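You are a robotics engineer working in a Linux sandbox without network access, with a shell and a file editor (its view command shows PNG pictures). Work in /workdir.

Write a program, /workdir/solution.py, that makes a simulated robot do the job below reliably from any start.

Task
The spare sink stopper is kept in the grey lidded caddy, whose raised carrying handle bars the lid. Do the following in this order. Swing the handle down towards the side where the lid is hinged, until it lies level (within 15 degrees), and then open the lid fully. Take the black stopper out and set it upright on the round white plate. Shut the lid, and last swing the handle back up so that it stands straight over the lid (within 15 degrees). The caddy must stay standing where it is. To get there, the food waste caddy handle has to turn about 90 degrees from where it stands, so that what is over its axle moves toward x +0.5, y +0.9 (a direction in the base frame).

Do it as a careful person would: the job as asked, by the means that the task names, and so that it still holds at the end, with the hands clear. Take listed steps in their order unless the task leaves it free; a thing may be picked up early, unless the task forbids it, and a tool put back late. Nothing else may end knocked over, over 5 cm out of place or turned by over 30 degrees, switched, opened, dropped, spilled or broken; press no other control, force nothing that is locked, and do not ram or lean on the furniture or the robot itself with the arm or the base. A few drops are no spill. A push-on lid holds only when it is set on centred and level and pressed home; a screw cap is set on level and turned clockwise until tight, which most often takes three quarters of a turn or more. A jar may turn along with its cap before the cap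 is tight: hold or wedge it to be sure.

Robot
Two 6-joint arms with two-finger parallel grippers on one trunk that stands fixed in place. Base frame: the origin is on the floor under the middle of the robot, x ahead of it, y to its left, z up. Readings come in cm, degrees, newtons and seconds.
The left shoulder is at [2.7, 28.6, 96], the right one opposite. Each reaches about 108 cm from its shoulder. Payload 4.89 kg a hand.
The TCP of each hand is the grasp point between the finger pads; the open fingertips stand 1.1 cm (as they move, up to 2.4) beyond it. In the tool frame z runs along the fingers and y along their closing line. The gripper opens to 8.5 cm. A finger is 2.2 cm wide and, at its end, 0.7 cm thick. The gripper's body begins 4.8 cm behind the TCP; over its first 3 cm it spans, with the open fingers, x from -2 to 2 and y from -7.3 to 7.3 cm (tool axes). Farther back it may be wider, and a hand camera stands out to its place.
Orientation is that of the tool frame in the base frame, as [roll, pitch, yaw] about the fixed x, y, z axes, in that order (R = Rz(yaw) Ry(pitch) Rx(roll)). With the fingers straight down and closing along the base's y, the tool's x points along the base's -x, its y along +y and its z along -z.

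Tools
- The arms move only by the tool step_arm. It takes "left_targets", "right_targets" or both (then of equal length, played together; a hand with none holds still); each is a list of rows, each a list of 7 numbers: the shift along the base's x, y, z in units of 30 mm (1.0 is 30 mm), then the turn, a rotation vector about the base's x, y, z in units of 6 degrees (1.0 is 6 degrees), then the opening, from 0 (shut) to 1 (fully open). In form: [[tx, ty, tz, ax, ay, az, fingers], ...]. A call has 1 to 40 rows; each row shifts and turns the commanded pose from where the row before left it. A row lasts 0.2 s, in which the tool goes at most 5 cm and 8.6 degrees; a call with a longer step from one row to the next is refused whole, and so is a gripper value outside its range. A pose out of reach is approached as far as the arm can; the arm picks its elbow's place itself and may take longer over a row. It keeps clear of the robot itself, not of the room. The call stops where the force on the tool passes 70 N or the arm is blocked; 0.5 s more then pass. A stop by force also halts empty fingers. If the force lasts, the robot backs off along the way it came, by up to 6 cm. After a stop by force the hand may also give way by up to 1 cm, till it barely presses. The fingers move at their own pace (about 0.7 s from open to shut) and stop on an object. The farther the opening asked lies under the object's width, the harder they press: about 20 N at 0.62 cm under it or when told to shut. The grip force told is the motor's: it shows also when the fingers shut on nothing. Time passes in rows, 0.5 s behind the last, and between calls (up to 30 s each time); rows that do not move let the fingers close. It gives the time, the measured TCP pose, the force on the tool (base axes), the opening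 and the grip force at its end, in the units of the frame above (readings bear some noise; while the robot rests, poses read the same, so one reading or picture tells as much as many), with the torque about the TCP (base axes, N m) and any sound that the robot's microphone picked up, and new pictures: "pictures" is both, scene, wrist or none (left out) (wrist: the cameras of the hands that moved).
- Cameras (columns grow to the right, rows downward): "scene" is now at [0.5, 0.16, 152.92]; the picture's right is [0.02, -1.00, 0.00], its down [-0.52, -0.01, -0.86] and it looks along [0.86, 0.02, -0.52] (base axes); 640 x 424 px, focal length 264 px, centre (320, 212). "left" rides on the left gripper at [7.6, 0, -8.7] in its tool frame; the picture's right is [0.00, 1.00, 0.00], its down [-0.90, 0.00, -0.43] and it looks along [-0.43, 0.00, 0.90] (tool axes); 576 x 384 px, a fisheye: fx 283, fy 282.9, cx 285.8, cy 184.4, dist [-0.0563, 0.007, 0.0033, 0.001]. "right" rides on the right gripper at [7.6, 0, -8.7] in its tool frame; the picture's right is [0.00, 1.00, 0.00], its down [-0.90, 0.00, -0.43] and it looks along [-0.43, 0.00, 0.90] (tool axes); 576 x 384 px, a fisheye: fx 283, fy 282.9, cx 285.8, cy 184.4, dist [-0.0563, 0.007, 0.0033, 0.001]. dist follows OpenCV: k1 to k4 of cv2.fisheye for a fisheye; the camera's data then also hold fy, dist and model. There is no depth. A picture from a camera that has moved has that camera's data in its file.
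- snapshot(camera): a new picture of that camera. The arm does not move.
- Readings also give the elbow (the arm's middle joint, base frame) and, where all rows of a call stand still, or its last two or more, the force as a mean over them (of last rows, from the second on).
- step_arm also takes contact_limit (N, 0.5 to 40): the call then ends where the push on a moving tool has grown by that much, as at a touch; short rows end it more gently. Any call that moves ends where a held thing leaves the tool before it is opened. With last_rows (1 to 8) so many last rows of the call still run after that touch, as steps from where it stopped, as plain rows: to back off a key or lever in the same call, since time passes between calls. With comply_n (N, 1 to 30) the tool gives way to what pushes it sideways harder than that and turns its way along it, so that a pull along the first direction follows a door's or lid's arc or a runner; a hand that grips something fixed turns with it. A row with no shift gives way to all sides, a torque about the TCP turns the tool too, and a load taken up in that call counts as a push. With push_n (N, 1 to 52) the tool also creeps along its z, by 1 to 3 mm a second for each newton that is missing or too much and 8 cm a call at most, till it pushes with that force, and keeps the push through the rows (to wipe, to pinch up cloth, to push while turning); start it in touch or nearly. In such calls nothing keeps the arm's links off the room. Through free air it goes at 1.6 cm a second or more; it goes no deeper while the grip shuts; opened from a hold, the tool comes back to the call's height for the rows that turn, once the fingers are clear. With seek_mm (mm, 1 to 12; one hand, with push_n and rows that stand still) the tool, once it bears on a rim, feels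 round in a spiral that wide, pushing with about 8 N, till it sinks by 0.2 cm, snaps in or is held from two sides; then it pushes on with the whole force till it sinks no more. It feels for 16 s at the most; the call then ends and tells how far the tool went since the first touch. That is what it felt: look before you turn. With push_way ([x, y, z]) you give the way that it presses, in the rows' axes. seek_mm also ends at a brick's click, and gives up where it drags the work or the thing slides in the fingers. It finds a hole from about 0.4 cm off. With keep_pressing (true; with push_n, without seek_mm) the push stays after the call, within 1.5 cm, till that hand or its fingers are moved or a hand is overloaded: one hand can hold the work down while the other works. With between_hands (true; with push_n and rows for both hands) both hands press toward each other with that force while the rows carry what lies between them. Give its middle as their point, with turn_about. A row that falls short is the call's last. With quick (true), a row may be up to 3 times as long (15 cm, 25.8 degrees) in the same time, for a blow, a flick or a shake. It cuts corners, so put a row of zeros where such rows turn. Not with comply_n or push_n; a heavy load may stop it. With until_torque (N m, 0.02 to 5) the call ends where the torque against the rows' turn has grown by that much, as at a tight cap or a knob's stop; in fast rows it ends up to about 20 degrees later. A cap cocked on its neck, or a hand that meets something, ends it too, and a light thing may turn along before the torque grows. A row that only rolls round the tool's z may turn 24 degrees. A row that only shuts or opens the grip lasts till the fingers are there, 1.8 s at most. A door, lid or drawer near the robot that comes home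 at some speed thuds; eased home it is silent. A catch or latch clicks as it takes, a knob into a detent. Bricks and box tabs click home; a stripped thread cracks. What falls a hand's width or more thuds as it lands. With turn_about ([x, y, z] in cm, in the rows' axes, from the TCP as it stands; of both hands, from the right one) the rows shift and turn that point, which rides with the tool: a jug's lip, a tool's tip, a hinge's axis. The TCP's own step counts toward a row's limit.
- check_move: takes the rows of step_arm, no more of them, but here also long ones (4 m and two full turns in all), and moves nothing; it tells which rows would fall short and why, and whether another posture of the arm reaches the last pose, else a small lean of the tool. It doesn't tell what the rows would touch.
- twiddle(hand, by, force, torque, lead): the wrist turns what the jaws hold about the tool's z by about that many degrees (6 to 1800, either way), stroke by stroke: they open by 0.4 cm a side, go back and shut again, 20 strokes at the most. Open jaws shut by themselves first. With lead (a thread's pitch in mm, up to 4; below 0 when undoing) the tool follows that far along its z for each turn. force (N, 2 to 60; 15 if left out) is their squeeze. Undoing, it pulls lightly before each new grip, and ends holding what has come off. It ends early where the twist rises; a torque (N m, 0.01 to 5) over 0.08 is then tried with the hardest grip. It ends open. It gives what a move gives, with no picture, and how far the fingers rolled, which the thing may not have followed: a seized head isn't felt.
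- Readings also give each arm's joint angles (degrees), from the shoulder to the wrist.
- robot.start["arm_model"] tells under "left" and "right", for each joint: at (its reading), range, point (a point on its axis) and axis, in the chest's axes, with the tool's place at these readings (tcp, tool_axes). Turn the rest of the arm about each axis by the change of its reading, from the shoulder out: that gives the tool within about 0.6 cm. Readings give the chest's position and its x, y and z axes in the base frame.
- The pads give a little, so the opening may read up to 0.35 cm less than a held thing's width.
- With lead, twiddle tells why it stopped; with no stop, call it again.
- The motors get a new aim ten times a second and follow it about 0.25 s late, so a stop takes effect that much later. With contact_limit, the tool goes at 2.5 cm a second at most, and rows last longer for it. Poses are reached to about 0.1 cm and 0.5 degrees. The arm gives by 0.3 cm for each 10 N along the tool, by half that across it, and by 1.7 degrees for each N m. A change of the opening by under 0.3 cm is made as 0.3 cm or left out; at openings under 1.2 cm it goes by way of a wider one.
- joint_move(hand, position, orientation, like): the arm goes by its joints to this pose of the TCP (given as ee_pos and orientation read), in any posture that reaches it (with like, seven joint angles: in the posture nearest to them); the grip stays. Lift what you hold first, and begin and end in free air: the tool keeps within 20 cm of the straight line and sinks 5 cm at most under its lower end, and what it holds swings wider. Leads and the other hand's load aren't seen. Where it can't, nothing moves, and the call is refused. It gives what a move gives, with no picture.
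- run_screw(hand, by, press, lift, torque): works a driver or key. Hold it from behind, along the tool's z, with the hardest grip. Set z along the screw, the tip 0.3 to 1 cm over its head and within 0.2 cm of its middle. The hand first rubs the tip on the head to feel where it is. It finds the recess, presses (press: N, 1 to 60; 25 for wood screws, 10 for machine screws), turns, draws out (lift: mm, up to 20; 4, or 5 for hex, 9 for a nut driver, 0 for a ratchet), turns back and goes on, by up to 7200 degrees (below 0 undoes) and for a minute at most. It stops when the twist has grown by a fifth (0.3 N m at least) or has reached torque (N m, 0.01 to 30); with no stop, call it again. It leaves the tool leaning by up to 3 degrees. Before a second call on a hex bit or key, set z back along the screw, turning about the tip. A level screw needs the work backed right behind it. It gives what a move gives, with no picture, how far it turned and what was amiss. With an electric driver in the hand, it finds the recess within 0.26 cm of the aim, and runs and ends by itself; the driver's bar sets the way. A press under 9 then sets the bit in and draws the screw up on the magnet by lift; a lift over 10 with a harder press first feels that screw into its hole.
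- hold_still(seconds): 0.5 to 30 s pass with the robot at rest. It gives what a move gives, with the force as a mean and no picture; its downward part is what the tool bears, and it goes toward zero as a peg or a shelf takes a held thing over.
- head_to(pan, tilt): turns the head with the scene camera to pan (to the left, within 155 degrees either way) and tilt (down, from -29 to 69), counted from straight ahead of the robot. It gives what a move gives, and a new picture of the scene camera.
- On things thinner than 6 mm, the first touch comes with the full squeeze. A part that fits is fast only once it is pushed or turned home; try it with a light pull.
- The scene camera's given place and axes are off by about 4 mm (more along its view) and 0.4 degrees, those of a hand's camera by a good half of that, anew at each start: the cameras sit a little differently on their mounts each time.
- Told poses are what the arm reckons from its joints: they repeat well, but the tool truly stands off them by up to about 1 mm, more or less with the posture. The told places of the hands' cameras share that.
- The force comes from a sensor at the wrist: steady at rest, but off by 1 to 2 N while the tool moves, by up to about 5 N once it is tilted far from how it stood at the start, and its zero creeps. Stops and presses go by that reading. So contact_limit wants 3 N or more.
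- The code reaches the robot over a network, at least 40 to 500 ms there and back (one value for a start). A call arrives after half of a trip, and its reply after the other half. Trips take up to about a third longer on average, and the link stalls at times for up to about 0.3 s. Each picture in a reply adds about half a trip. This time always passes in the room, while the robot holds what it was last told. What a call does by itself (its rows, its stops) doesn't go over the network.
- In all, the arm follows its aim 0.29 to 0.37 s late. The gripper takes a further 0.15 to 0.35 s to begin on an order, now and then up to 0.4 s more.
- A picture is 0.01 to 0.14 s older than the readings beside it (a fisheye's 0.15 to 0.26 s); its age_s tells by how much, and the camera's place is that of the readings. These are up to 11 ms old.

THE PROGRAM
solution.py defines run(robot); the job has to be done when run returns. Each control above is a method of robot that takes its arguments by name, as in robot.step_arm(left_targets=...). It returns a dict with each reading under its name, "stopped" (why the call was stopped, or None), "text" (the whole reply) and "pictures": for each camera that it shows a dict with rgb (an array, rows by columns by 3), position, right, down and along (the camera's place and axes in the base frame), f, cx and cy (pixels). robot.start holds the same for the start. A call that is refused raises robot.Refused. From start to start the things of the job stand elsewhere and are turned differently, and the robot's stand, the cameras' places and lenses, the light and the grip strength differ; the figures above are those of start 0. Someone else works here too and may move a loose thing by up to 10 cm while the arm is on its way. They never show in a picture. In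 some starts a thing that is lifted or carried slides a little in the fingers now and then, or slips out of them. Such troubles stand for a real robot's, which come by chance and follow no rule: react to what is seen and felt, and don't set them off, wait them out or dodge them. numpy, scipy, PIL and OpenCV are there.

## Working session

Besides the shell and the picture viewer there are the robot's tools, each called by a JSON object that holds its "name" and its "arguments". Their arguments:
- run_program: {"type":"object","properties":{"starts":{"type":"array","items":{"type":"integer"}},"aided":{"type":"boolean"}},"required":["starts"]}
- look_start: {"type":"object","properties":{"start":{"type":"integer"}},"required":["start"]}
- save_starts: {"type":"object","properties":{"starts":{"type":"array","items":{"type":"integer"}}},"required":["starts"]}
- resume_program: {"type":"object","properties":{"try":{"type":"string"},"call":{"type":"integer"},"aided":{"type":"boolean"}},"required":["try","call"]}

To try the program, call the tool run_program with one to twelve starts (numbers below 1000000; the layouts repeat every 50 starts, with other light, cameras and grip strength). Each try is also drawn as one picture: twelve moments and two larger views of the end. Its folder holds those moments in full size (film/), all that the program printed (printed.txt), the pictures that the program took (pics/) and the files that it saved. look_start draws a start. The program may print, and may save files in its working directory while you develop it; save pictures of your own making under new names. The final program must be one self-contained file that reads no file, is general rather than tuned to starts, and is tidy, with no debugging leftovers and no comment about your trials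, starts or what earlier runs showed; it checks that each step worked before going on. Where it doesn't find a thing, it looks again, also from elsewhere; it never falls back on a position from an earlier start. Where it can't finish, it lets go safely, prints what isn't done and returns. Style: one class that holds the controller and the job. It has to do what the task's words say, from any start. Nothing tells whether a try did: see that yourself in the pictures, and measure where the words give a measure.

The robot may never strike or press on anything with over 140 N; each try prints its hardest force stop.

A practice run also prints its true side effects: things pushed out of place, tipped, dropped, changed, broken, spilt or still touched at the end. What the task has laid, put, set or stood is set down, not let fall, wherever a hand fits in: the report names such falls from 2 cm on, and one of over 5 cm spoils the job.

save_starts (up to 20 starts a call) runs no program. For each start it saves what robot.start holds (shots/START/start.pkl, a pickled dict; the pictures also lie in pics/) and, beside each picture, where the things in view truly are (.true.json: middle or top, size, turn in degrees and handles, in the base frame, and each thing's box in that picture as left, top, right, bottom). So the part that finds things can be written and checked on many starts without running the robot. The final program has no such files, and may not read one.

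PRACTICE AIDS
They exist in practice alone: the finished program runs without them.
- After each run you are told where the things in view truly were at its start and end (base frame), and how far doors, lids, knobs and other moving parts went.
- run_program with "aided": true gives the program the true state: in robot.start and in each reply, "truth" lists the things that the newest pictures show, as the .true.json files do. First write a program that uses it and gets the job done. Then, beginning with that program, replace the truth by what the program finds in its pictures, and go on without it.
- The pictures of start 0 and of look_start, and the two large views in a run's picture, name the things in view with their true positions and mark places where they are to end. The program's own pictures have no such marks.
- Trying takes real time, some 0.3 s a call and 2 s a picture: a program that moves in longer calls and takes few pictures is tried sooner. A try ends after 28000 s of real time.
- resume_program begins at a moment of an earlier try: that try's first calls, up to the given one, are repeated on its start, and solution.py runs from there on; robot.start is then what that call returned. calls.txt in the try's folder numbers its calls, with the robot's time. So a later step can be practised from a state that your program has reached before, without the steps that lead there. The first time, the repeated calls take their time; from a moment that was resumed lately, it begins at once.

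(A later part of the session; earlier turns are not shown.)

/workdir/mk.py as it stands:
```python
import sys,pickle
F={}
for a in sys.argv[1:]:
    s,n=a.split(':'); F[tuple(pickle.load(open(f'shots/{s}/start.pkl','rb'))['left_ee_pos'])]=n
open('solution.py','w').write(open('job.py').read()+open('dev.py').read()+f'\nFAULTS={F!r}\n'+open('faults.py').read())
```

{"name": "resume_program", "arguments": {"try": "020_start65", "call": 49, "aided": true}}

```text
start 65: the program ran to its end; ended at 272 s after 69 calls; force stops 0; side effects: none; picture: runs/025_start65/film.png
truly, at the start (base frame, cm): food waste caddy handle middle [62.0, 15.0, 116.9], turned to 0.0 degrees (shut -94.0, open 94.0); food waste caddy lid middle [62.0, 14.9, 111.0], turned to -0.0 degrees (shut 0.0, open 108.0); side plate middle [49.8, -27.3, 92.5], turned 94.0 degrees
truly, at the end (base frame, cm): food waste caddy handle middle [66.7, 23.1, 106.8], turned to -94.0 degrees (shut -94.0, open 94.0); food waste caddy lid middle [68.5, 26.3, 119.4], turned to 108.0 degrees (shut 0.0, open 108.0); sink stopper middle [49.9, -26.5, 93.1], turned 115.0 degrees; side plate middle [49.6, -27.5, 92.5], turned 90.0 degrees; blue dish cloth middle [71.6, -38.6, 91.9], its own corners [[73.4, -38.9, 91.7], [63.5, -45.5, 91.9], [78.0, -44.3, 91.6], [77.3, -29.8, 91.8]], 73% lying open; kettle switch middle [82.8, -9.4, 95.3], turned to 0.0 degrees (shut 0.0, open 14.0); ice cube tray middle [69.0, -62.0, 93.1], turned -88.0 degrees; mug middle [89.0, -35.0, 96.2], turned -160.0 degrees; food waste caddy middle [62.0, 15.0, 100.9], turned -30.0 degrees
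truly, parts that move: food waste caddy handle turns from -94 (shut) to 94 (open) degrees: 0 at the start, -94 to 0 on the way, -94 at the end; food waste caddy lid turns from 0 (shut) to 108 (open) degrees: -0 at the start, -0 to 108 on the way, 108 at the end; kettle switch turns from 0 (shut) to 14 (open) degrees: 0 at the start, 0 to 0 on the way, 0 at the end; kettle lid turns from 0 (shut) to 82 (open) degrees: -0 at the start, -0 to -0 on the way, -0 at the end; right base cupboard door turns from 0 (shut) to 108 (open) degrees: 0 at the start, 0 to 0 on the way, 0 at the end
Setback: the fingers missed the stopper
Setback: the stopper slipped out of the fingers
```

```bash
cd /workdir && cut -c1-130 runs/025_start65/log.txt | sed -n 14,34p; python mk.py 3:drop_way 15:drop_way 14:drop_outer 17:drop_way 22:drop_way 28:drop_outer 7:drop_way 8:drop_way
```

```text
#9 t=137.2 right n=19 p=[48.15, -14.46, 94.51] F=[-0.5, 0.3, 1.8] w=8.28/1.0 q=[18, 6, 0, 114, 119, 90, -97] STOP stopped in row 1
#10 t=140.0 right n=5 p=[48.15, -14.43, 94.77] F=[-1.3, -1.1, 8.2] w=6.12/10.3 q=[18, 6, 0, 114, 119, 90, -97]  
#11 t=141.8 right n=5 p=[48.11, -14.47, 103.9] F=[-0.1, 0.1, -0.3] w=6.07/8.2 q=[18, 1, 0, 104, 106, 90, -97]  
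#12 t=144.2 right n=8 p=[47.23, -9.03, 103.55] F=[-2.4, 0.6, -1.0] w=6.05/8.2 q=[8, 13, 0, 94, 76, 56, -137]  
#13 t=149.2 left n=21 p=[41.83, -3.72, 109.48] F=[1.3, -0.3, 1.7] w=5.04/0.1 q=[36, -3, 0, 122, 163, 84, -96]  
#14 t=152.0 left n=2 p=[44.34, -6.07, 105.99] F=[0.6, 0.1, 1.4] w=5.04/0.0 q=[36, 4, 0, 120, 169, 84, -96]  
#15 t=154.4 left n=5 p=[44.21, -5.9, 105.73] F=[-4.6, 5.8, 2.1] w=0.64/32.4 q=[36, 4, 0, 120, 168, 84, -95]  
#16 t=156.7 right n=5 p=[47.31, -9.08, 103.57] F=[-1.4, -0.9, 1.4] w=8.39/0.7 q=[8, 13, 0, 94, 76, 56, -137]  
#17 t=158.7 right n=6 p=[55.26, -16.99, 114.77] F=[-2.5, 0.8, -0.7] w=8.33/0.1 q=[0, 19, 0, 69, 52, 60, -145]  
#18 t=164.7 left n=26 p=[44.37, -6.08, 105.97] F=[0.8, -0.6, 1.2] w=0.6/32.9 q=[36, 4, 0, 120, 169, 84, 84]  
#19 t=171.2 left n=36 p=[44.36, -6.05, 98.01] F=[1.3, -0.4, 2.0] w=0.6/32.4 q=[36, 13, 0, 126, 183, 84, 84] STOP stopped in row 29
#20 t=173.4 left n=5 p=[44.35, -6.05, 98.01] F=[0.9, 0.5, 1.0] w=2.99/0.0 q=[36, 13, 0, 126, 183, 84, 84]  
#21 t=175.2 left n=5 p=[41.37, -3.09, 102.27] F=[1.5, -0.4, 1.4] w=2.99/0.1 q=[36, 2, 0, 129, 176, 84, 83]  
#22 t=177.7 left n=8 p=[41.4, -3.14, 124.28] F=[1.0, 0.0, 1.3] w=2.99/0.1 q=[36, -11, 0, 106, 139, 84, 83]  
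#23 t=181.5 left n=15 p=[41.77, 38.26, 131.83] F=[0.6, 0.2, 0.6] w=8.51/0.1 q=[-33, -30, 0, 91, 74, 68, -60]  
#24 t=183.9 right n=8 p=[53.49, -15.93, 117.06] F=[0.7, 0.5, 1.0] w=8.33/0.0 q=[14, -3, 0, 93, 104, 90, -100]  
#25 t=186.1 right n=4 p=[45.92, -8.41, 117.19] F=[0.8, 0.4, 1.2] w=4.05/0.1 q=[30, -4, 0, 95, 104, 99, -86]  
  round stopper_score [45.63 -8.03 92.1 ] 0.84 [45.3, -7.7, 92.4] 59.0 0
  stopper True namespace(place=array([45.63, -8.03, 92.1 ]), fin=np.int64(60))
  attitude [-100.    6.    0.] 9.3
#27 t=190.7 right n=10 p=[45.47, -7.83, 109.16] F=[0.7, -1.0, 1.0] w=3.04/0.0 q=[28, 2, 0, 96, 99, 95, -52]  
```

```bash
cd /workdir && cut -c1-230 runs/025_start65/log.txt | sed -n 34,75p | grep -v "stopper True\|left n=1"
```

```text
#27 t=190.7 right n=10 p=[45.47, -7.83, 109.16] F=[0.7, -1.0, 1.0] w=3.04/0.0 q=[28, 2, 0, 96, 99, 95, -52]  
  round stopper_score [45.53 -8.03 92.1 ] 0.9 [45.3, -7.7, 92.4] 59.0 0
  attitude [-100.    6.    0.] 9.35
#29 t=193.3 right n=4 p=[45.6, -7.8, 104.18] F=[0.1, -0.7, -0.2] w=3.04/0.0 q=[28, 6, 0, 98, 100, 95, -52]  
  round stopper_score [45.53 -7.93 92.1 ] 0.89 [45.3, -7.7, 92.4] 59.0 0
#31 t=197.0 right n=2 p=[45.56, -7.71, 98.2] F=[0.4, -0.6, 0.0] w=3.04/0.1 q=[28, 9, 0, 104, 109, 95, -52]  
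#32 t=200.6 right n=19 p=[45.61, -7.72, 94.69] F=[0.6, -0.7, -0.5] w=3.04/0.1 q=[28, 11, 0, 107, 114, 95, -52] STOP stopped in row 15 (right hand): the force on the tool changed by as much as was asked; the commanded pose now lies
#33 t=202.8 right n=5 p=[45.61, -7.73, 94.7] F=[0.7, -0.4, -0.5] w=0.0/24.7 q=[28, 11, 0, 107, 114, 95, -52]  
#34 t=205.2 right n=5 p=[45.59, -7.61, 94.7] F=[0.4, -1.2, -0.6] w=2.48/0.1 q=[28, 11, 0, 107, 114, 95, -51]  
#35 t=208.4 right n=12 p=[45.05, -7.94, 117.18] F=[0.3, 0.0, 0.4] w=2.48/0.0 q=[29, -4, 0, 93, 99, 95, -51]  
#37 t=211.3 right n=5 p=[44.79, -7.92, 117.12] F=[0.4, 0.0, 1.1] w=4.0/0.1 q=[31, -5, 0, 95, 104, 99, -84]  
  round stopper_score [43.23 -2.13 92.1 ] 0.88 [43.0, -1.9, 92.4] 59.0 0
  attitude [-65.   0.   0.] 6.71
#39 t=214.7 right n=7 p=[43.13, -2.22, 109.21] F=[0.4, -0.1, 0.9] w=8.33/0.0 q=[33, 3, 0, 96, 104, 90, -82]  
  round stopper_score [43.33 -2.13 92.1 ] 0.88 [43.0, -1.9, 92.4] 59.0 0
  attitude [-100.    6.    0.] 5.33
#41 t=218.2 right n=9 p=[43.4, -1.89, 104.22] F=[0.5, -1.2, -0.2] w=2.99/0.1 q=[35, 10, 0, 93, 99, 94, -45]  
  round stopper_score [43.23 -1.93 92.1 ] 0.89 [43.0, -1.9, 92.4] 59.0 0
#43 t=221.9 right n=3 p=[43.26, -1.68, 98.15] F=[0.6, -0.7, -0.3] w=2.99/0.1 q=[35, 12, 0, 100, 108, 94, -45]  
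#44 t=225.4 right n=19 p=[43.32, -1.62, 94.8] F=[0.5, -0.8, 0.5] w=2.99/0.0 q=[35, 14, 0, 102, 112, 94, -45] STOP stopped in row 14 (right hand): the force on the tool changed by as much as was asked; the commanded pose now lies o
#45 t=227.8 right n=5 p=[43.21, -1.63, 94.9] F=[-0.6, -0.5, 2.5] w=0.39/30.3 q=[35, 14, 0, 102, 112, 94, -45]  
#46 t=229.5 right n=5 p=[43.23, -1.68, 104.13] F=[0.5, -1.1, -0.8] w=0.0/26.9 q=[35, 10, 0, 93, 99, 94, -45] STOP stopped in row 5 (right hand): the held thing left the tool; the commanded pose is now the measured one 
#47 t=231.9 right n=5 p=[43.23, -1.69, 104.12] F=[0.7, -0.9, -0.5] w=2.48/0.0 q=[35, 10, 0, 93, 99, 94, -45]  
#48 t=234.1 right n=7 p=[42.75, -1.97, 117.16] F=[0.5, 0.4, 0.2] w=2.48/0.1 q=[35, 0, 0, 89, 99, 95, -45]  
#50 t=236.9 right n=5 p=[42.55, -1.97, 117.15] F=[1.1, 0.1, 1.2] w=4.0/0.1 q=[37, -1, 0, 91, 102, 99, -78]  
  round stopper_score [43.38 -1.73 92.1 ] 0.84 [43.0, -1.5, 92.4] 79.0 0
  attitude [-100.    6.    0.] 4.95
#52 t=241.3 right n=10 p=[43.22, -1.56, 109.22] F=[0.4, -0.1, -0.1] w=2.99/0.0 q=[35, 6, 0, 91, 98, 94, -45]  
  round stopper_score [43.18 -1.83 92.1 ] 0.88 [43.0, -1.5, 92.4] 79.0 0
  attitude [-100.    6.    0.] 5.14
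#54 t=243.8 right n=4 p=[43.31, -1.56, 104.12] F=[0.9, -1.0, -0.5] w=2.99/0.0 q=[35, 10, 0, 93, 99, 94, -45]  
  round stopper_score [43.18 -1.83 92.1 ] 0.88 [43.0, -1.5, 92.4] 79.0 0
```

```bash
cd /workdir; ls; wc job.py solution.py; cat job.py
```

```text
base.py
clr.py
dbv.py
dev.py
e1.py
e2.py
e3.py
e4.py
e5.py
faults.py
geo.py
h1.py
h_lid.py
ik1.py
ik2.py
job.py
job_v1.py
job_v2.py
job_v3.py
job_v4.py
job_v5.py
mk.py
mont.py
mounts.pkl
o1.txt
o2.txt
pics
runs
sdb.pkl
sfeat.pkl
shape.json
shots
solution.py
start0
summ.py
t1.py
t10.py
t11.py
t12.py
t13.py
t14.py
t15.py
t16.py
t17.py
t18.py
t19.py
t2.py
t20.py
t21.py
t3.py
t4.py
t5.py
t6.py
t7.py
t8.py
t9.py
v
vis.py
  876  4691 41331 job.py
 1007  5103 48003 solution.py
 1883  9794 89334 total
"""Moves the sink stopper from the lidded caddy to the plate and closes the caddy again.

The left hand swings the handle and the lid between loosely closed fingers; the right hand
carries the stopper by its fin, and the two turn it over together if it has fallen upside down.
Lengths are in cm and angles in degrees. The caddy's frame has its origin on the counter under the
handle's axle, x along the axle, y towards the lid's hinge and z up.
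"""
from itertools import chain
from types import SimpleNamespace

import cv2
import numpy as np
from scipy.spatial import ConvexHull
from scipy.spatial.transform import Rotation

X, Y, Z = np.eye(3)
TRIES = 8

# The robot.
HANDS = ("left", "right")
FULL_OPENING = 8.5
FINGERTIP = 2.4
RIGHT_SHOULDER = np.array([2.7, -28.6, 96.0])
CAMERA_PLACE = np.array([7.6, 0.0, -8.7])
CAMERA_AXES = np.array([[0, 1, 0], [-0.9035, 0, -0.4286], [-0.4286, 0, 0.9035]])
FINGERS_DOWN = np.diag([-1.0, 1.0, -1.0])

# The right hand's attitude is its azimuth, tilt and roll from pointing straight down.
AZIMUTHS = range(-100, 6, 5)
EASY_ATTITUDE = (-65, 8, 0)

# The part of the counter that is searched, and the way that the handle has to swing.
COUNTER_MIDDLE = np.array([60.0, 0.0, 91.5])
COUNTER_HALF = (28, 50)
SWING = (0.5, 0.9)

# The caddy's estimate: its place, three angles, and how the left camera is off on its mount.
PLACE, YAW, HANDLE, LID, MOUNT = slice(0, 3), 3, 4, 5, slice(6, 12)
PIVOTS = {HANDLE: np.array([0, 0, 16.0]), LID: np.array([0, 9.55, 18.9])}
TRAVEL = {HANDLE: (-94, 94), LID: (0, 108)}
HANDLE_RADIUS = 12.7
RIM_HEIGHT = 18.9

# Heights over the counter: of the right fingertips, of the plate's rim, and of the stopper's ring
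# when it lies flat or leans on that rim.
LOW, HALFWAY, HIGH = 10.5, 15.5, 23.5
PLATE_RIM = 1.9
STOPPER_HEIGHTS = (0.8, 2.4)

# The openings that pass and that hold the soft plug under the stopper, and where the hands pass
# the stopper over, from the caddy.
PLUG_CLEARED, PLUG_SQUEEZED = 8.3, 5.8
HANDOVER = np.array([-16.0, -23.0, 0.0])

# Where a hand's camera stands and what it looks at, in the caddy's frame.
VIEWPOINTS = {
    "front": ((-10, -16, 43.5), (1, 2, 19.5)),
    "rear": ((-17, 11, 43.5), (2, -1, 19.5)),
    "side": ((-22, 4, 43.5), (0, 3, 17.5)),
    "top": ((-8, -11, 42.5), (1, 0, 19.5)),
    "wide": ((-32, -4, 42.5), (0, 4, 22.5)),
    "aside": ((8, -44, 40.5), (0, 0, 18.5)),
}

# The least scores at which a thing counts as seen.
CADDY_FOUND, CADDY_FITS = 0.25, 0.55
PLATE_FOUND, PLATE_NEARBY = 0.5, 0.36
STOPPER_FOUND, STOPPER_IN_SHADE, FIN_FOUND = 0.48, 0.35, 0.035


def turn(axis, angle):
    axis = np.asarray(axis, float)
    return Rotation.from_rotvec(axis / np.linalg.norm(axis) * np.radians(angle)).as_matrix()


def box(xs, ys, zs):
    return np.array([(x, y, z) for x in xs for y in ys for z in zs], float)


def directions(angles):
    angles = np.radians(angles)
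    return np.stack([np.cos(angles), np.sin(angles), 0 * angles], -1)


def rounded(half_x, half_y, radius, *heights):
    """Corner points of a level rounded rectangle at each of the heights."""
    arc = radius * directions(np.linspace(0, 90, 6)) + [half_x - radius, half_y - radius, 0]
    return np.vstack([arc * [x, y, 0] + z * Z for x, y, z in box((1, -1), (1, -1), heights)])


def outside_rounded(points, half_x, half_y, radius):
    """Level distance of points outside a rounded rectangle; negative within it."""
    x, y = np.abs(points[:, 0]) - half_x + radius, np.abs(points[:, 1]) - half_y + radius
    return np.hypot(np.maximum(x, 0), np.maximum(y, 0)) + np.minimum(np.maximum(x, y), 0) - radius


def grid(half_x, half_y, step, heights=(0,)):
    xs, ys = (np.arange(-round(h / step), round(h / step) + 1) * step for h in (half_x, half_y))
    return box(xs, ys, heights)


def gap(a, b):
    return float(np.linalg.norm(a[:2] - b[:2]))


class CaddyJob:
    """The arms' controller, the vision and the job. A step that goes wrong raises RuntimeError."""

    def __init__(self, robot):
        self.robot = robot
        self.reading = robot.start
        self.opening = dict.fromkeys(HANDS, FULL_OPENING)
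        self.parts = self.caddy_parts()
        self.caddy = np.zeros(12)
        self.covariance = None
        self.plate = None
        self.stopper = None
        self.attitude = EASY_ATTITUDE
        self.laid_gently = False

    # ------------------------------------------------------------------ arms

    def pose(self, hand):
        axes = Rotation.from_euler("xyz", self.reading[hand + "_orientation"], degrees=True)
        return np.array(self.reading[hand + "_ee_pos"], float), axes.as_matrix()

    def fingertip(self, hand):
        place, axes = self.pose(hand)
        return place + FINGERTIP * axes[:, 2]

    def step(self, hand, poses, opening=None, pace=3.0, **options):
        """Leads the hand through the poses at up to `pace` cm a row; tells if it was stopped."""
        if opening is not None:
            self.opening[hand] = opening
        rows = []
        place, axes = self.pose(hand)
        for next_place, next_axes in poses:
            shift = next_place - place
            twist = Rotation.from_matrix(next_axes @ axes.T).as_rotvec(degrees=True)
            count = int(max(np.linalg.norm(shift) / pace, np.linalg.norm(twist) / 7)) + 1
            row = np.r_[shift / count / 3, twist / count / 6, self.opening[hand] / FULL_OPENING]
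            rows += [row.tolist()] * count
            place, axes = next_place, next_axes
        for first in range(0, len(rows), 40):
            targets = {hand + "_targets": rows[first:first + 40]}
            self.reading = self.robot.step_arm(**targets, **options)
            if self.reading["stopped"]:
                return True
        return False

    def move(self, hand, poses, opening=None, pace=3.0, **options):
        """Like step, but the hand has to arrive, and with what it holds."""
        held = self.holding()
        stopped = self.step(hand, poses, opening, pace, **options)
        if held and not self.holding():
            self.stopper.place = self.fingertip("right")
            raise RuntimeError("the stopper slipped out of the fingers")
        if stopped:
            raise RuntimeError(f"the {hand} arm was stopped: {self.reading['stopped']}")
        if np.linalg.norm(self.pose(hand)[0] - poses[-1][0]) > 1.5:
            raise RuntimeError(f"the {hand} arm fell short")

    def grip(self, hand, opening):
        self.opening[hand] = opening
        rows = [[0, 0, 0, 0, 0, 0, opening / FULL_OPENING]] * 5
        self.reading = self.robot.step_arm(**{hand + "_targets": rows})

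    def lift_left(self, height):
        """Lifts the left hand straight up until it is `height` over the counter."""
        place, axes = self.pose("left")
        if self.height(place) < height:
            self.move("left", [(place + (height - self.height(place)) * Z, axes)])

    def holding(self, hand="right"):
        pinching = self.opening[hand] in (0, PLUG_SQUEEZED)
        width, force = (self.reading[hand + key] for key in ("_grip_width", "_finger_force"))
        return pinching and width > 0.2 and force > 2

    @staticmethod
    def hand_blocks(opening):
        """Convex blocks, in tool axes, that cover the gripper in a picture."""
        tip = np.interp(opening, [3, 5, 8.5], [FINGERTIP, 2.1, 1.1])
        inner = opening / 2 - 0.2
        palm = np.r_[box((-2, 2), (-3, 3), (-4.8,)), box((-4, 4), (-4.5, 4.5), (-8, -30))]
        pad = np.r_[box((-1.3, 1.3), (inner, inner + 1.2), (tip + 0.2,)),
                    box((-1.4, 1.4), (inner, inner + 2.0), (tip - 4,))]
        link = np.r_[box((-1.9, 1.9), (inner, inner + 3.4), (tip - 4,)),
                     box((-2.1, 2.1), (0.5, 7.3), (-7,))]
        return [palm, pad, link, pad * [1, -1, 1], link * [1, -1, 1]]

    # ---------------------------------------------------------------- pictures

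    def view(self, camera, picture):
        """A picture with its camera's data, grey and with the hands blanked out as NaN."""
        view = SimpleNamespace(
            eye=np.array(picture["position"], float),
            axes=np.array([picture["right"], picture["down"], picture["along"]], float),
            focal=np.array([picture["f"], picture.get("fy", picture["f"])]),
            centre=np.array([picture["cx"], picture["cy"]]),
            lens=picture["dist"] if picture.get("model") == "fisheye" else None,
            grey=cv2.GaussianBlur(np.asarray(picture["rgb"], np.float32).mean(2), (0, 0), 1.0))
        hidden = (view.grey < 12).astype(np.uint8)
        for hand in HANDS:
            place, axes = self.pose(hand)
            blocks = self.hand_blocks(self.reading[hand + "_grip_width"])
            if hand == "right" and self.holding():
                blocks.append(rounded(5, 4, 3.9, 2, 4))
            for block in blocks:
                points = block @ axes.T + place
                ahead = (points - view.eye) @ view.axes[2] > 1
                if ahead.all() or hand == camera and ahead.any():
                    pixels = np.clip(self.project(view, points[ahead]), -3000, 3000)
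                    cv2.fillConvexPoly(hidden, cv2.convexHull(pixels.astype(np.int32)), 1)
        view.grey[cv2.dilate(hidden, np.ones((7, 7), np.uint8)) > 0] = np.nan
        return view

    def look(self, camera):
        return self.view(camera, self.robot.snapshot(camera=camera)["pictures"][camera])

    def look_around(self):
        """Yields sets of views of the counter, with the head turned another way for each."""
        for pan in (0, -30, 30):
            self.reading = self.robot.head_to(pan=pan, tilt=38)
            yield [self.look(camera) for camera in ("scene", *HANDS)]

    @staticmethod
    def project(view, points):
        local = (points - view.eye) @ view.axes.T
        if view.lens is None:
            scale = 1 / np.maximum(local[..., 2], 1e-3)
        else:
            radius = np.hypot(local[..., 0], local[..., 1]) + 1e-9
            angle = np.arctan2(radius, local[..., 2])
            scale = angle * np.polyval([*view.lens[::-1], 1], angle ** 2) / radius
        return local[..., :2] * scale[..., None] * view.focal + view.centre

    def brightness(self, view, points):
        pixels = np.clip(self.project(view, points), -9, 9999).astype(np.float32)
        grey = cv2.remap(view.grey, pixels.reshape(-1, *pixels.shape[-2:]), None, cv2.INTER_LINEAR,
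                         borderMode=cv2.BORDER_CONSTANT, borderValue=np.nan)
        return grey.reshape(points.shape[:-1])

    def contrast(self, view, points, across, full):
        """How much brighter it gets across the points, as a share of `full` and capped at 1."""
        outer, inner = (self.brightness(view, points + side * across) for side in (1, -1))
        return np.clip(2 * (outer - inner) / (outer + inner) / full, -1, 1)

    @staticmethod
    def visible_mean(scores):
        """The mean over what is in view; it counts for less where much is hidden."""
        seen = np.isfinite(scores).sum(-1)
        return np.nansum(scores, -1) / np.maximum(seen, 0.6 * scores.shape[-1])

    # ------------------------------------------------------- the caddy's model

    @staticmethod
    def caddy_parts():
        """The caddy as convex solids, the walls last."""
        def solid(points, joint=None):
            hull = ConvexHull(points)
            face, corner = np.nonzero(hull.neighbors > np.arange(len(hull.neighbors))[:, None])
            ends = np.stack([hull.simplices[face, (corner + k) % 3] for k in (1, 2)], 1)
            return SimpleNamespace(
                joint=joint, middle=points.mean(0), planes=hull.equations,
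                edges=points[ends], edge_faces=np.c_[face, hull.neighbors[face, corner]])

        axle = PIVOTS[HANDLE]
        leg = rounded(0.22, 0.7, 0.2, 0, 11.2) + axle
        bar = rounded(0.22, 0.7, 0.2, -10.4, 10.4)[:, ::-1] + axle + HANDLE_RADIUS * Z
        lid = np.r_[rounded(10.97, 9.66, 4, RIM_HEIGHT, 19.7), rounded(10.57, 9.26, 3.6, 20.1)]
        tab = rounded(3.55, 1, 0.4, RIM_HEIGHT, 19.55) - 9.35 * Y
        flange = rounded(10.85, 9.58, 4.1, 17.7, RIM_HEIGHT - 0.02)
        walls = np.r_[rounded(8.3, 7.2, 3.2, 0), rounded(10.4, 9, 3.6, 17.7)]
        return [solid(lid, LID), solid(tab, LID), solid(bar, HANDLE), solid(leg + 11.8 * X, HANDLE),
                solid(leg - 11.8 * X, HANDLE), solid(flange), solid(walls)]

    @staticmethod
    def frame(caddy, joint=None):
        """Origin and axes of the caddy's body, or of its handle or lid."""
        axes = turn(Z, caddy[YAW])
        if joint is None:
            return caddy[PLACE], axes
        swing = turn(X, -caddy[joint])
        return caddy[PLACE] + axes @ (PIVOTS[joint] - swing @ PIVOTS[joint]), axes @ swing

    def in_base(self, place, axes=np.eye(3)):
        origin, caddy_axes = self.frame(self.caddy)
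        return origin + caddy_axes @ place, caddy_axes @ axes

    def in_caddy(self, points):
        origin, axes = self.frame(self.caddy)
        return (np.atleast_2d(points) - origin) @ axes

    def height(self, point):
        return point[2] - self.caddy[PLACE][2]

    @staticmethod
    def silhouette(part, eye, spacing):
        """Points along a solid's outline as seen from `eye`, and their outward normals."""
        facing = (part.planes @ np.r_[eye, 1] > 0)[part.edge_faces]
        edges = part.edges[facing[:, 0] != facing[:, 1]]
        runs = edges[:, 1] - edges[:, 0]
        lengths = np.linalg.norm(runs, axis=1)
        reached = np.cumsum(lengths)
        marks = np.arange(spacing / 2, reached[-1], spacing)
        on = np.searchsorted(reached, marks)
        points = edges[on, 1] - runs[on] * ((reached[on] - marks) / lengths[on])[:, None]
        normals = np.cross(runs[on], points - eye)
        normals *= np.sign(np.sum(normals * (points - part.middle), 1))[:, None]
        return points, normals / np.linalg.norm(normals, axis=1, keepdims=True)

    @staticmethod
    def entry(part, eye, points):
        """Where the sight lines enter a solid: 1 is at the points, infinity is a miss."""
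        rate = (points - eye) @ part.planes[:, :3].T
        crossing = -(part.planes @ np.r_[eye, 1]) / np.where(np.abs(rate) < 1e-9, 1e-9, rate)
        enter = np.where(rate < 0, crossing, 0).max(1)
        leave = np.where(rate >= 0, crossing, np.inf).min(1)
        return np.where(enter < leave, enter, np.inf)

    def outline(self, caddy, eye, spacing=0.5):
        """The edges that should show darker on their inside: points, normals and their joints.
< truncated lines 385-605 >
...s(Z, along) * marks[:, None]
        grey = np.log(self.brightness(view, centre + 1.3 * Z + patch))
        ridge = np.median(2 * grey[..., 3:-3] - grey[..., 6:] - grey[..., :-6], axis=1)
        strength = np.nan_to_num(np.sqrt(np.mean(ridge ** 2, 1)))
        if strength.max() > FIN_FOUND:
            fin = angles[strength.argmax()]
        if fin is None and self.within_caddy(centre):
            return False
        self.stopper = SimpleNamespace(place=centre, fin=fin)
        return True

    # ---------------------------------------------------------- handle and lid

    def handle_pose(self, angle, back=0.0):
        """Fingers astride the near end of the crossbar, lagging so that they clear the lid."""
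        lag = np.sign(angle) * np.interp(abs(angle), [0, 45, 75, 94], [0, 5, 20, 35])
        axes = turn(X, lag - angle) @ turn(Y, -30) @ FINGERS_DOWN
        bar = PIVOTS[HANDLE] + turn(X, -angle) @ [-10.4, 0, HANDLE_RADIUS]
        return self.in_base(bar - (0.8 + back) * axes[:, 2], axes)

    def lid_pose(self, angle, back=0.0, hook=0.1):
        """The lower finger's corner under the tab, and farther in once the lid clears the rim."""
        axes = turn(X, max(angle - 12, 0) / 10 - angle) @ turn(Z, -60) @ turn(X, -98)
        depth = np.interp(angle, [4.5, 7], [hook, 1.3]) - back
        corner = PIVOTS[LID] + turn(X, -angle) @ [0.5, depth - 19.35, 0]
        return self.in_base(corner - axes @ [-1.1, 1.5, FINGERTIP], axes)

    def engage(self, pose):
        """Brings the left fingers gently to the handle or lid, looking before and after."""
        self.check_unmoved()
        self.loosen()
        self.move("left", [pose], contact_limit=10)
        self.check_unmoved()

    def swing_handle(self, goal):
        start = np.clip(self.caddy[HANDLE], -92, 92)

        def opening(angle):
            return np.interp(abs(angle), [45, 75], [4.2, 3.2])

        def waiting(angle):
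            place, axes = self.handle_pose(angle, 7)
            return [(place + 8 * abs(np.sin(np.radians(angle))) * Z, axes), (place, axes)]

        self.move("left", waiting(start), opening(start))
        self.engage(self.handle_pose(start))
        self.caddy[HANDLE] = goal
        self.grip("left", 2.2)
        self.move("left", [self.handle_pose(angle) for angle in np.linspace(start, goal, 20)])
        self.grip("left", opening(goal))
        self.move("left", waiting(goal + 2)[::-1], pace=1.5)
        self.lift_left(30)

    def swing_lid(self, goal):
        """The lid rides on the lower finger, which comes and goes 2.5 degrees under it."""
        start = np.clip(self.caddy[LID], *TRAVEL[LID]) - 2.5

        def waiting(angle):
            if angle > 45:
                return [self.lid_pose(angle, 6)]
            place, axes = self.lid_pose(angle, 5)
            return [(place + 5 * Z, axes), self.lid_pose(angle, 3)]

        arc = np.r_[np.arange(-2, 8, 0.5), np.arange(8, 104, 4), np.arange(104, 108, 1)]
        arc = arc[arc > start] if goal > start else arc[arc < start][::-1]
        self.move("left", waiting(start), 3.0)
        self.engage(self.lid_pose(start))
        self.caddy[LID] = goal
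        hook = 0.1 if goal > start else -0.05
        way = [self.lid_pose(angle, hook=hook) for angle in (*arc, goal - 2.5)]
        self.move("left", way, pace=1.6)
        self.move("left", waiting(goal - 2.5)[::-1], pace=1.5)

    # ------------------------------------------------------------- the stopper

    def down_pose(self, point, height, attitude=None):
        """The right fingertips over a point. High up the wrist leans back, to stay in reach."""
        azimuth, tilt, roll = self.attitude if attitude is None else attitude
        tip = np.r_[point[:2], self.caddy[PLACE][2] + height]
        lean = np.interp(height, [LOW, HALFWAY, HIGH], [0, 5, 14])
        axes = turn(Z, azimuth + 180) @ FINGERS_DOWN @ turn(Y, tilt) @ turn(X, roll)
        axes = turn(np.cross(Z, RIGHT_SHOULDER - tip), lean) @ axes
        return tip - FINGERTIP * axes[:, 2], axes

    def draw_up(self, top):
        """Draws the right fingertips straight up to a height, unless they are higher."""
        tip = self.fingertip("right")
        heights = [h for h in (LOW, HALFWAY, HIGH) if self.height(tip) + 1 < h <= top]
        if heights:
            self.move("right", [self.down_pose(tip, height) for height in heights], pace=2)

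    def hover(self, point, height, opening):
        """Brings the empty right hand over a point, for its camera to look down."""
        self.draw_up(height)
        self.attitude = EASY_ATTITUDE
        self.move("right", [self.down_pose(point, height)], opening)

    def within_caddy(self, point):
        return outside_rounded(self.in_caddy(point), 10, 9, 3.5)[0] < 0

    def room(self, point, attitude):
        """How far the knuckles, the wrist and the camera stay from the caddy's walls at a point."""
        corners = np.r_[box((-1.9, 1.9), (-5.5, 5.5), (-4.5,)),
                        box((-1.9, 1.9), (-6.8, 6.8), (-7,)),
                        box((-5.9,), (-3, 3), (-7.9, -12.3)),
                        box((8.8,), (-1.8, 1.8), (-8,)), box((10,), (-1.8, 1.8), (-10.5,))]
        place, axes = self.down_pose(point, 1.3, attitude)
        corners = self.in_caddy(corners @ axes.T + place)
        if self.within_caddy(point):
            flare = corners[:, 2] / 17.7
            return -outside_rounded(corners, 8 + 2.2 * flare, 7 + 1.8 * flare, 3).max()
        return outside_rounded(corners, 12.5, 11, 4).min()

    def choose_attitude(self, point, azimuth, tilts, rolls):
        """Takes the attitude that keeps the hand clear of the caddy and near the azimuth wished."""
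        def cost(attitude):
            askew = (attitude[0] - azimuth + 90) % 180 - 90
            cramped = max(1.2 - self.room(point, attitude), 0)
            slanted = abs(attitude[1] - 6) / 30 + abs(attitude[2]) / 12
            return 2 * cramped + (askew / 40) ** 2 + slanted

        self.attitude = min(box(AZIMUTHS, tilts, rolls), key=cost)

    def find_stopper(self):
        """Looks where it was last known to be, then in the caddy, on the way, and on the plate."""
        caddy = self.caddy[PLACE]
        places = [caddy, (caddy + 2 * self.plate) / 3, self.plate]
        if self.stopper is not None and not self.within_caddy(self.stopper.place):
            places.insert(0, self.stopper.place)
        for place in places:
            self.hover(place, HIGH, 4.0)
            if self.spot_stopper(place, 18):
                return
        raise RuntimeError("the stopper is not seen where it can be taken")

    def take_stopper(self):
        """Goes down in stages, looking each time, touches it and grips its fin or else its plug."""
        self.find_stopper()
        self.loosen()
        for stage in ((HIGH, HALFWAY), (HALFWAY, LOW), (LOW, LOW), (LOW, LOW)):
            aim, fin = self.stopper.place, self.stopper.fin
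            if fin is None:
                self.choose_attitude(aim, EASY_ATTITUDE[0], (0,), (0,))
            else:
                self.choose_attitude(aim, fin, range(-4, 17, 2), range(-12, 13, 4))
            way = [self.down_pose(aim, height) for height in stage]
            self.move("right", way, PLUG_CLEARED if fin is None else 3.0, pace=2)
            if not self.spot_stopper(aim, 11, fin):
                raise RuntimeError("the stopper is no longer seen")
            if LOW in stage and gap(aim, self.stopper.place) < 0.8:
                break
        else:
            raise RuntimeError("the hand does not get over the stopper")
        self.touch_down(self.stopper.place)
        self.grip("right", PLUG_SQUEEZED if self.stopper.fin is None else 0)
        self.laid_gently = False
        if not self.holding():
            raise RuntimeError("the fingers missed the stopper")
        self.draw_up(HIGH if self.within_caddy(aim) else LOW)

    def touch_down(self, point):
        """Lowers the right hand at a point, slowly at the end, until it bears on something."""
        if not self.step("right", [self.down_pose(point, 4.5)], contact_limit=6):
            self.step("right", [self.down_pose(point, -1)], pace=0.3, contact_limit=4)

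    def carry_to_plate(self):
        """Brings the stopper low over the plate, wherever that is seen to be by then."""
        for _ in range(TRIES):
            aim, tip, way = self.plate, self.fingertip("right"), []
            self.choose_attitude(aim, EASY_ATTITUDE[0], self.attitude[1:2], (0,))
            if self.within_caddy(tip):
                way.append(self.down_pose(tip + (aim - tip) * min(21 / gap(aim, tip), 1), HIGH))
            self.move("right", way + [self.down_pose(aim, LOW)], pace=2)
            self.confirm_plate()
            if gap(aim, self.plate) < 1.5:
                self.move("right", [self.down_pose(self.plate, 6.5)])
                return
        raise RuntimeError("the hand does not get over the plate")

    def confirm_plate(self):
        """Looks for the plate under the right hand; from higher up and all round if need be."""
        if not self.spot_plate(self.look("right"), self.plate, (13, 13), PLATE_NEARBY):
            self.draw_up(HIGH)
            self.find_plate([self.look("right")])

    def set_down(self):
        self.touch_down(self.fingertip("right"))
        self.laid_gently = self.holding()
        self.release_right()
        self.stopper.place = self.fingertip("right")

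    def release_right(self):
        self.grip("right", min(self.opening["right"] + 2.5, FULL_OPENING))

    def release_left(self):
        """Lowers what the left hand holds until it touches, lets go and draws back."""
        place, axes = self.pose("left")
        if self.holding("left"):
            down = (4 - self.height(place)) * Z
            self.step("left", [(place + down, axes)], pace=0.3, contact_limit=4)
        self.grip("left", max(self.opening["left"], 3.0))
        self.move("left", [(self.pose("left")[0] - 6 * axes[:, 2], axes)], pace=1.5)
        self.lift_left(33)

    def turn_over(self):
        """The left hand takes the stopper by its edge, rolls it fin up and lays it down."""
        self.move("right", [self.down_pose(self.caddy[PLACE] + HANDOVER, LOW, (-45, -45, 0))])
        place, axes = self.pose("right")
        self.stopper.place = place + 1.2 * axes[:, 2]

        def edge_pose(roll, back=0):
            slant = turn(Z, 45) @ turn(X, -45) @ FINGERS_DOWN @ turn(Z, roll)
            return self.stopper.place - (FINGERTIP + 2.2 + back) * slant[:, 2], slant

        self.move("left", [edge_pose(180, 20), edge_pose(180, 5)], 5.0)
        self.move("left", [edge_pose(180)], contact_limit=6)
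        self.grip("left", 0)
        if not self.holding("left"):
            raise RuntimeError("the left fingers missed the stopper's edge")
        self.release_right()
        self.move("right", [(place - 16 * axes[:, 2], axes)])
        self.move("left", [edge_pose(90), edge_pose(0)])
        self.release_left()

    def fetch_stopper(self):
        aside = self.in_base([-29, 10, 40.5], turn(Y, -25) @ FINGERS_DOWN)
        self.move("left", [aside], FULL_OPENING)
        self.take_stopper()
        if self.stopper.fin is None:
            self.turn_over()
        else:
            self.carry_to_plate()
            self.set_down()

    # ----------------------------------------------------------------- checks

    def handle_at(self, angle):
        self.survey("side")
        return abs(self.caddy[HANDLE] - angle) < 8

    def lid_open(self):
        self.survey("wide")
        return self.caddy[LID] > TRAVEL[LID][1] - 3

    def lid_shut(self):
        self.survey("top")
        self.survey("side")
        return self.caddy[LID] < 2

    def stopper_on_plate(self):
        """A stopper that fell there does not count: it has to be taken and set down again."""
        if not self.laid_gently or self.within_caddy(self.stopper.place):
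            return False
        self.hover(self.plate, HALFWAY, FULL_OPENING)
        self.confirm_plate()
        upright = self.spot_stopper(self.plate, 12) and self.stopper.fin is not None
        return upright and gap(self.stopper.place, self.plate) < 2.5

    # ---------------------------------------------------------------- the job

    def park_right(self):
        self.draw_up(HIGH)
        self.move("right", [self.viewpoint("aside")], FULL_OPENING)

    def locate(self):
        """Finds the caddy and the plate, and measures the caddy from close by."""
        views = [self.view(*item) for item in self.robot.start["pictures"].items()]
        if not any(map(self.find_caddy, chain([views], self.look_around()))):
            raise RuntimeError("the caddy is not seen")
        self.find_plate(views)
        self.park_right()
        for name in ("front", "rear", "side"):
            self.survey(name)

    def lower_handle(self):
        self.swing_handle(90)

    def open_lid(self):
        self.survey("top" if self.caddy[LID] < 45 else "wide")
        self.swing_lid(TRAVEL[LID][1])

    def shut_lid(self):
        self.park_right()
        self.survey("wide")
        self.swing_lid(0)

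    def raise_handle(self):
        self.swing_handle(-2)

    def let_go(self):
        """Sets down what is held and draws both hands back from what they are near."""
        try:
            if self.opening["left"] < FULL_OPENING:
                self.release_left()
            if self.holding():
                self.set_down()
            if self.opening["right"] == 0:
                self.release_right()
            self.draw_up(HIGH)
        except (RuntimeError, self.robot.Refused) as trouble:
            print("Could not draw back:", trouble)

    def achieve(self, action, check):
        """Tries a step until its check bears it out."""
        for _ in range(TRIES):
            try:
                action()
            except (RuntimeError, self.robot.Refused) as trouble:
                print("Setback:", trouble)
                self.let_go()
            if check():
                return
        raise RuntimeError(f"it did not work in {TRIES} tries")

    def run(self):
        steps = [
            ("swing the handle down", self.lower_handle, lambda: self.handle_at(90)),
            ("open the lid", self.open_lid, self.lid_open),
            ("set the stopper on the plate", self.fetch_stopper, self.stopper_on_plate),
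            ("shut the lid", self.shut_lid, self.lid_shut),
            ("swing the handle up", self.raise_handle, lambda: self.handle_at(0)),
        ]
        try:
            self.locate()
            while steps:
                self.achieve(*steps[0][1:])
                print("Done:", steps.pop(0)[0])
        except (RuntimeError, self.robot.Refused) as trouble:
            self.let_go()
            print(f"Giving up, as {trouble}. Not done:", "; ".join(step[0] for step in steps))


def run(robot):
    CaddyJob(robot).run()
```

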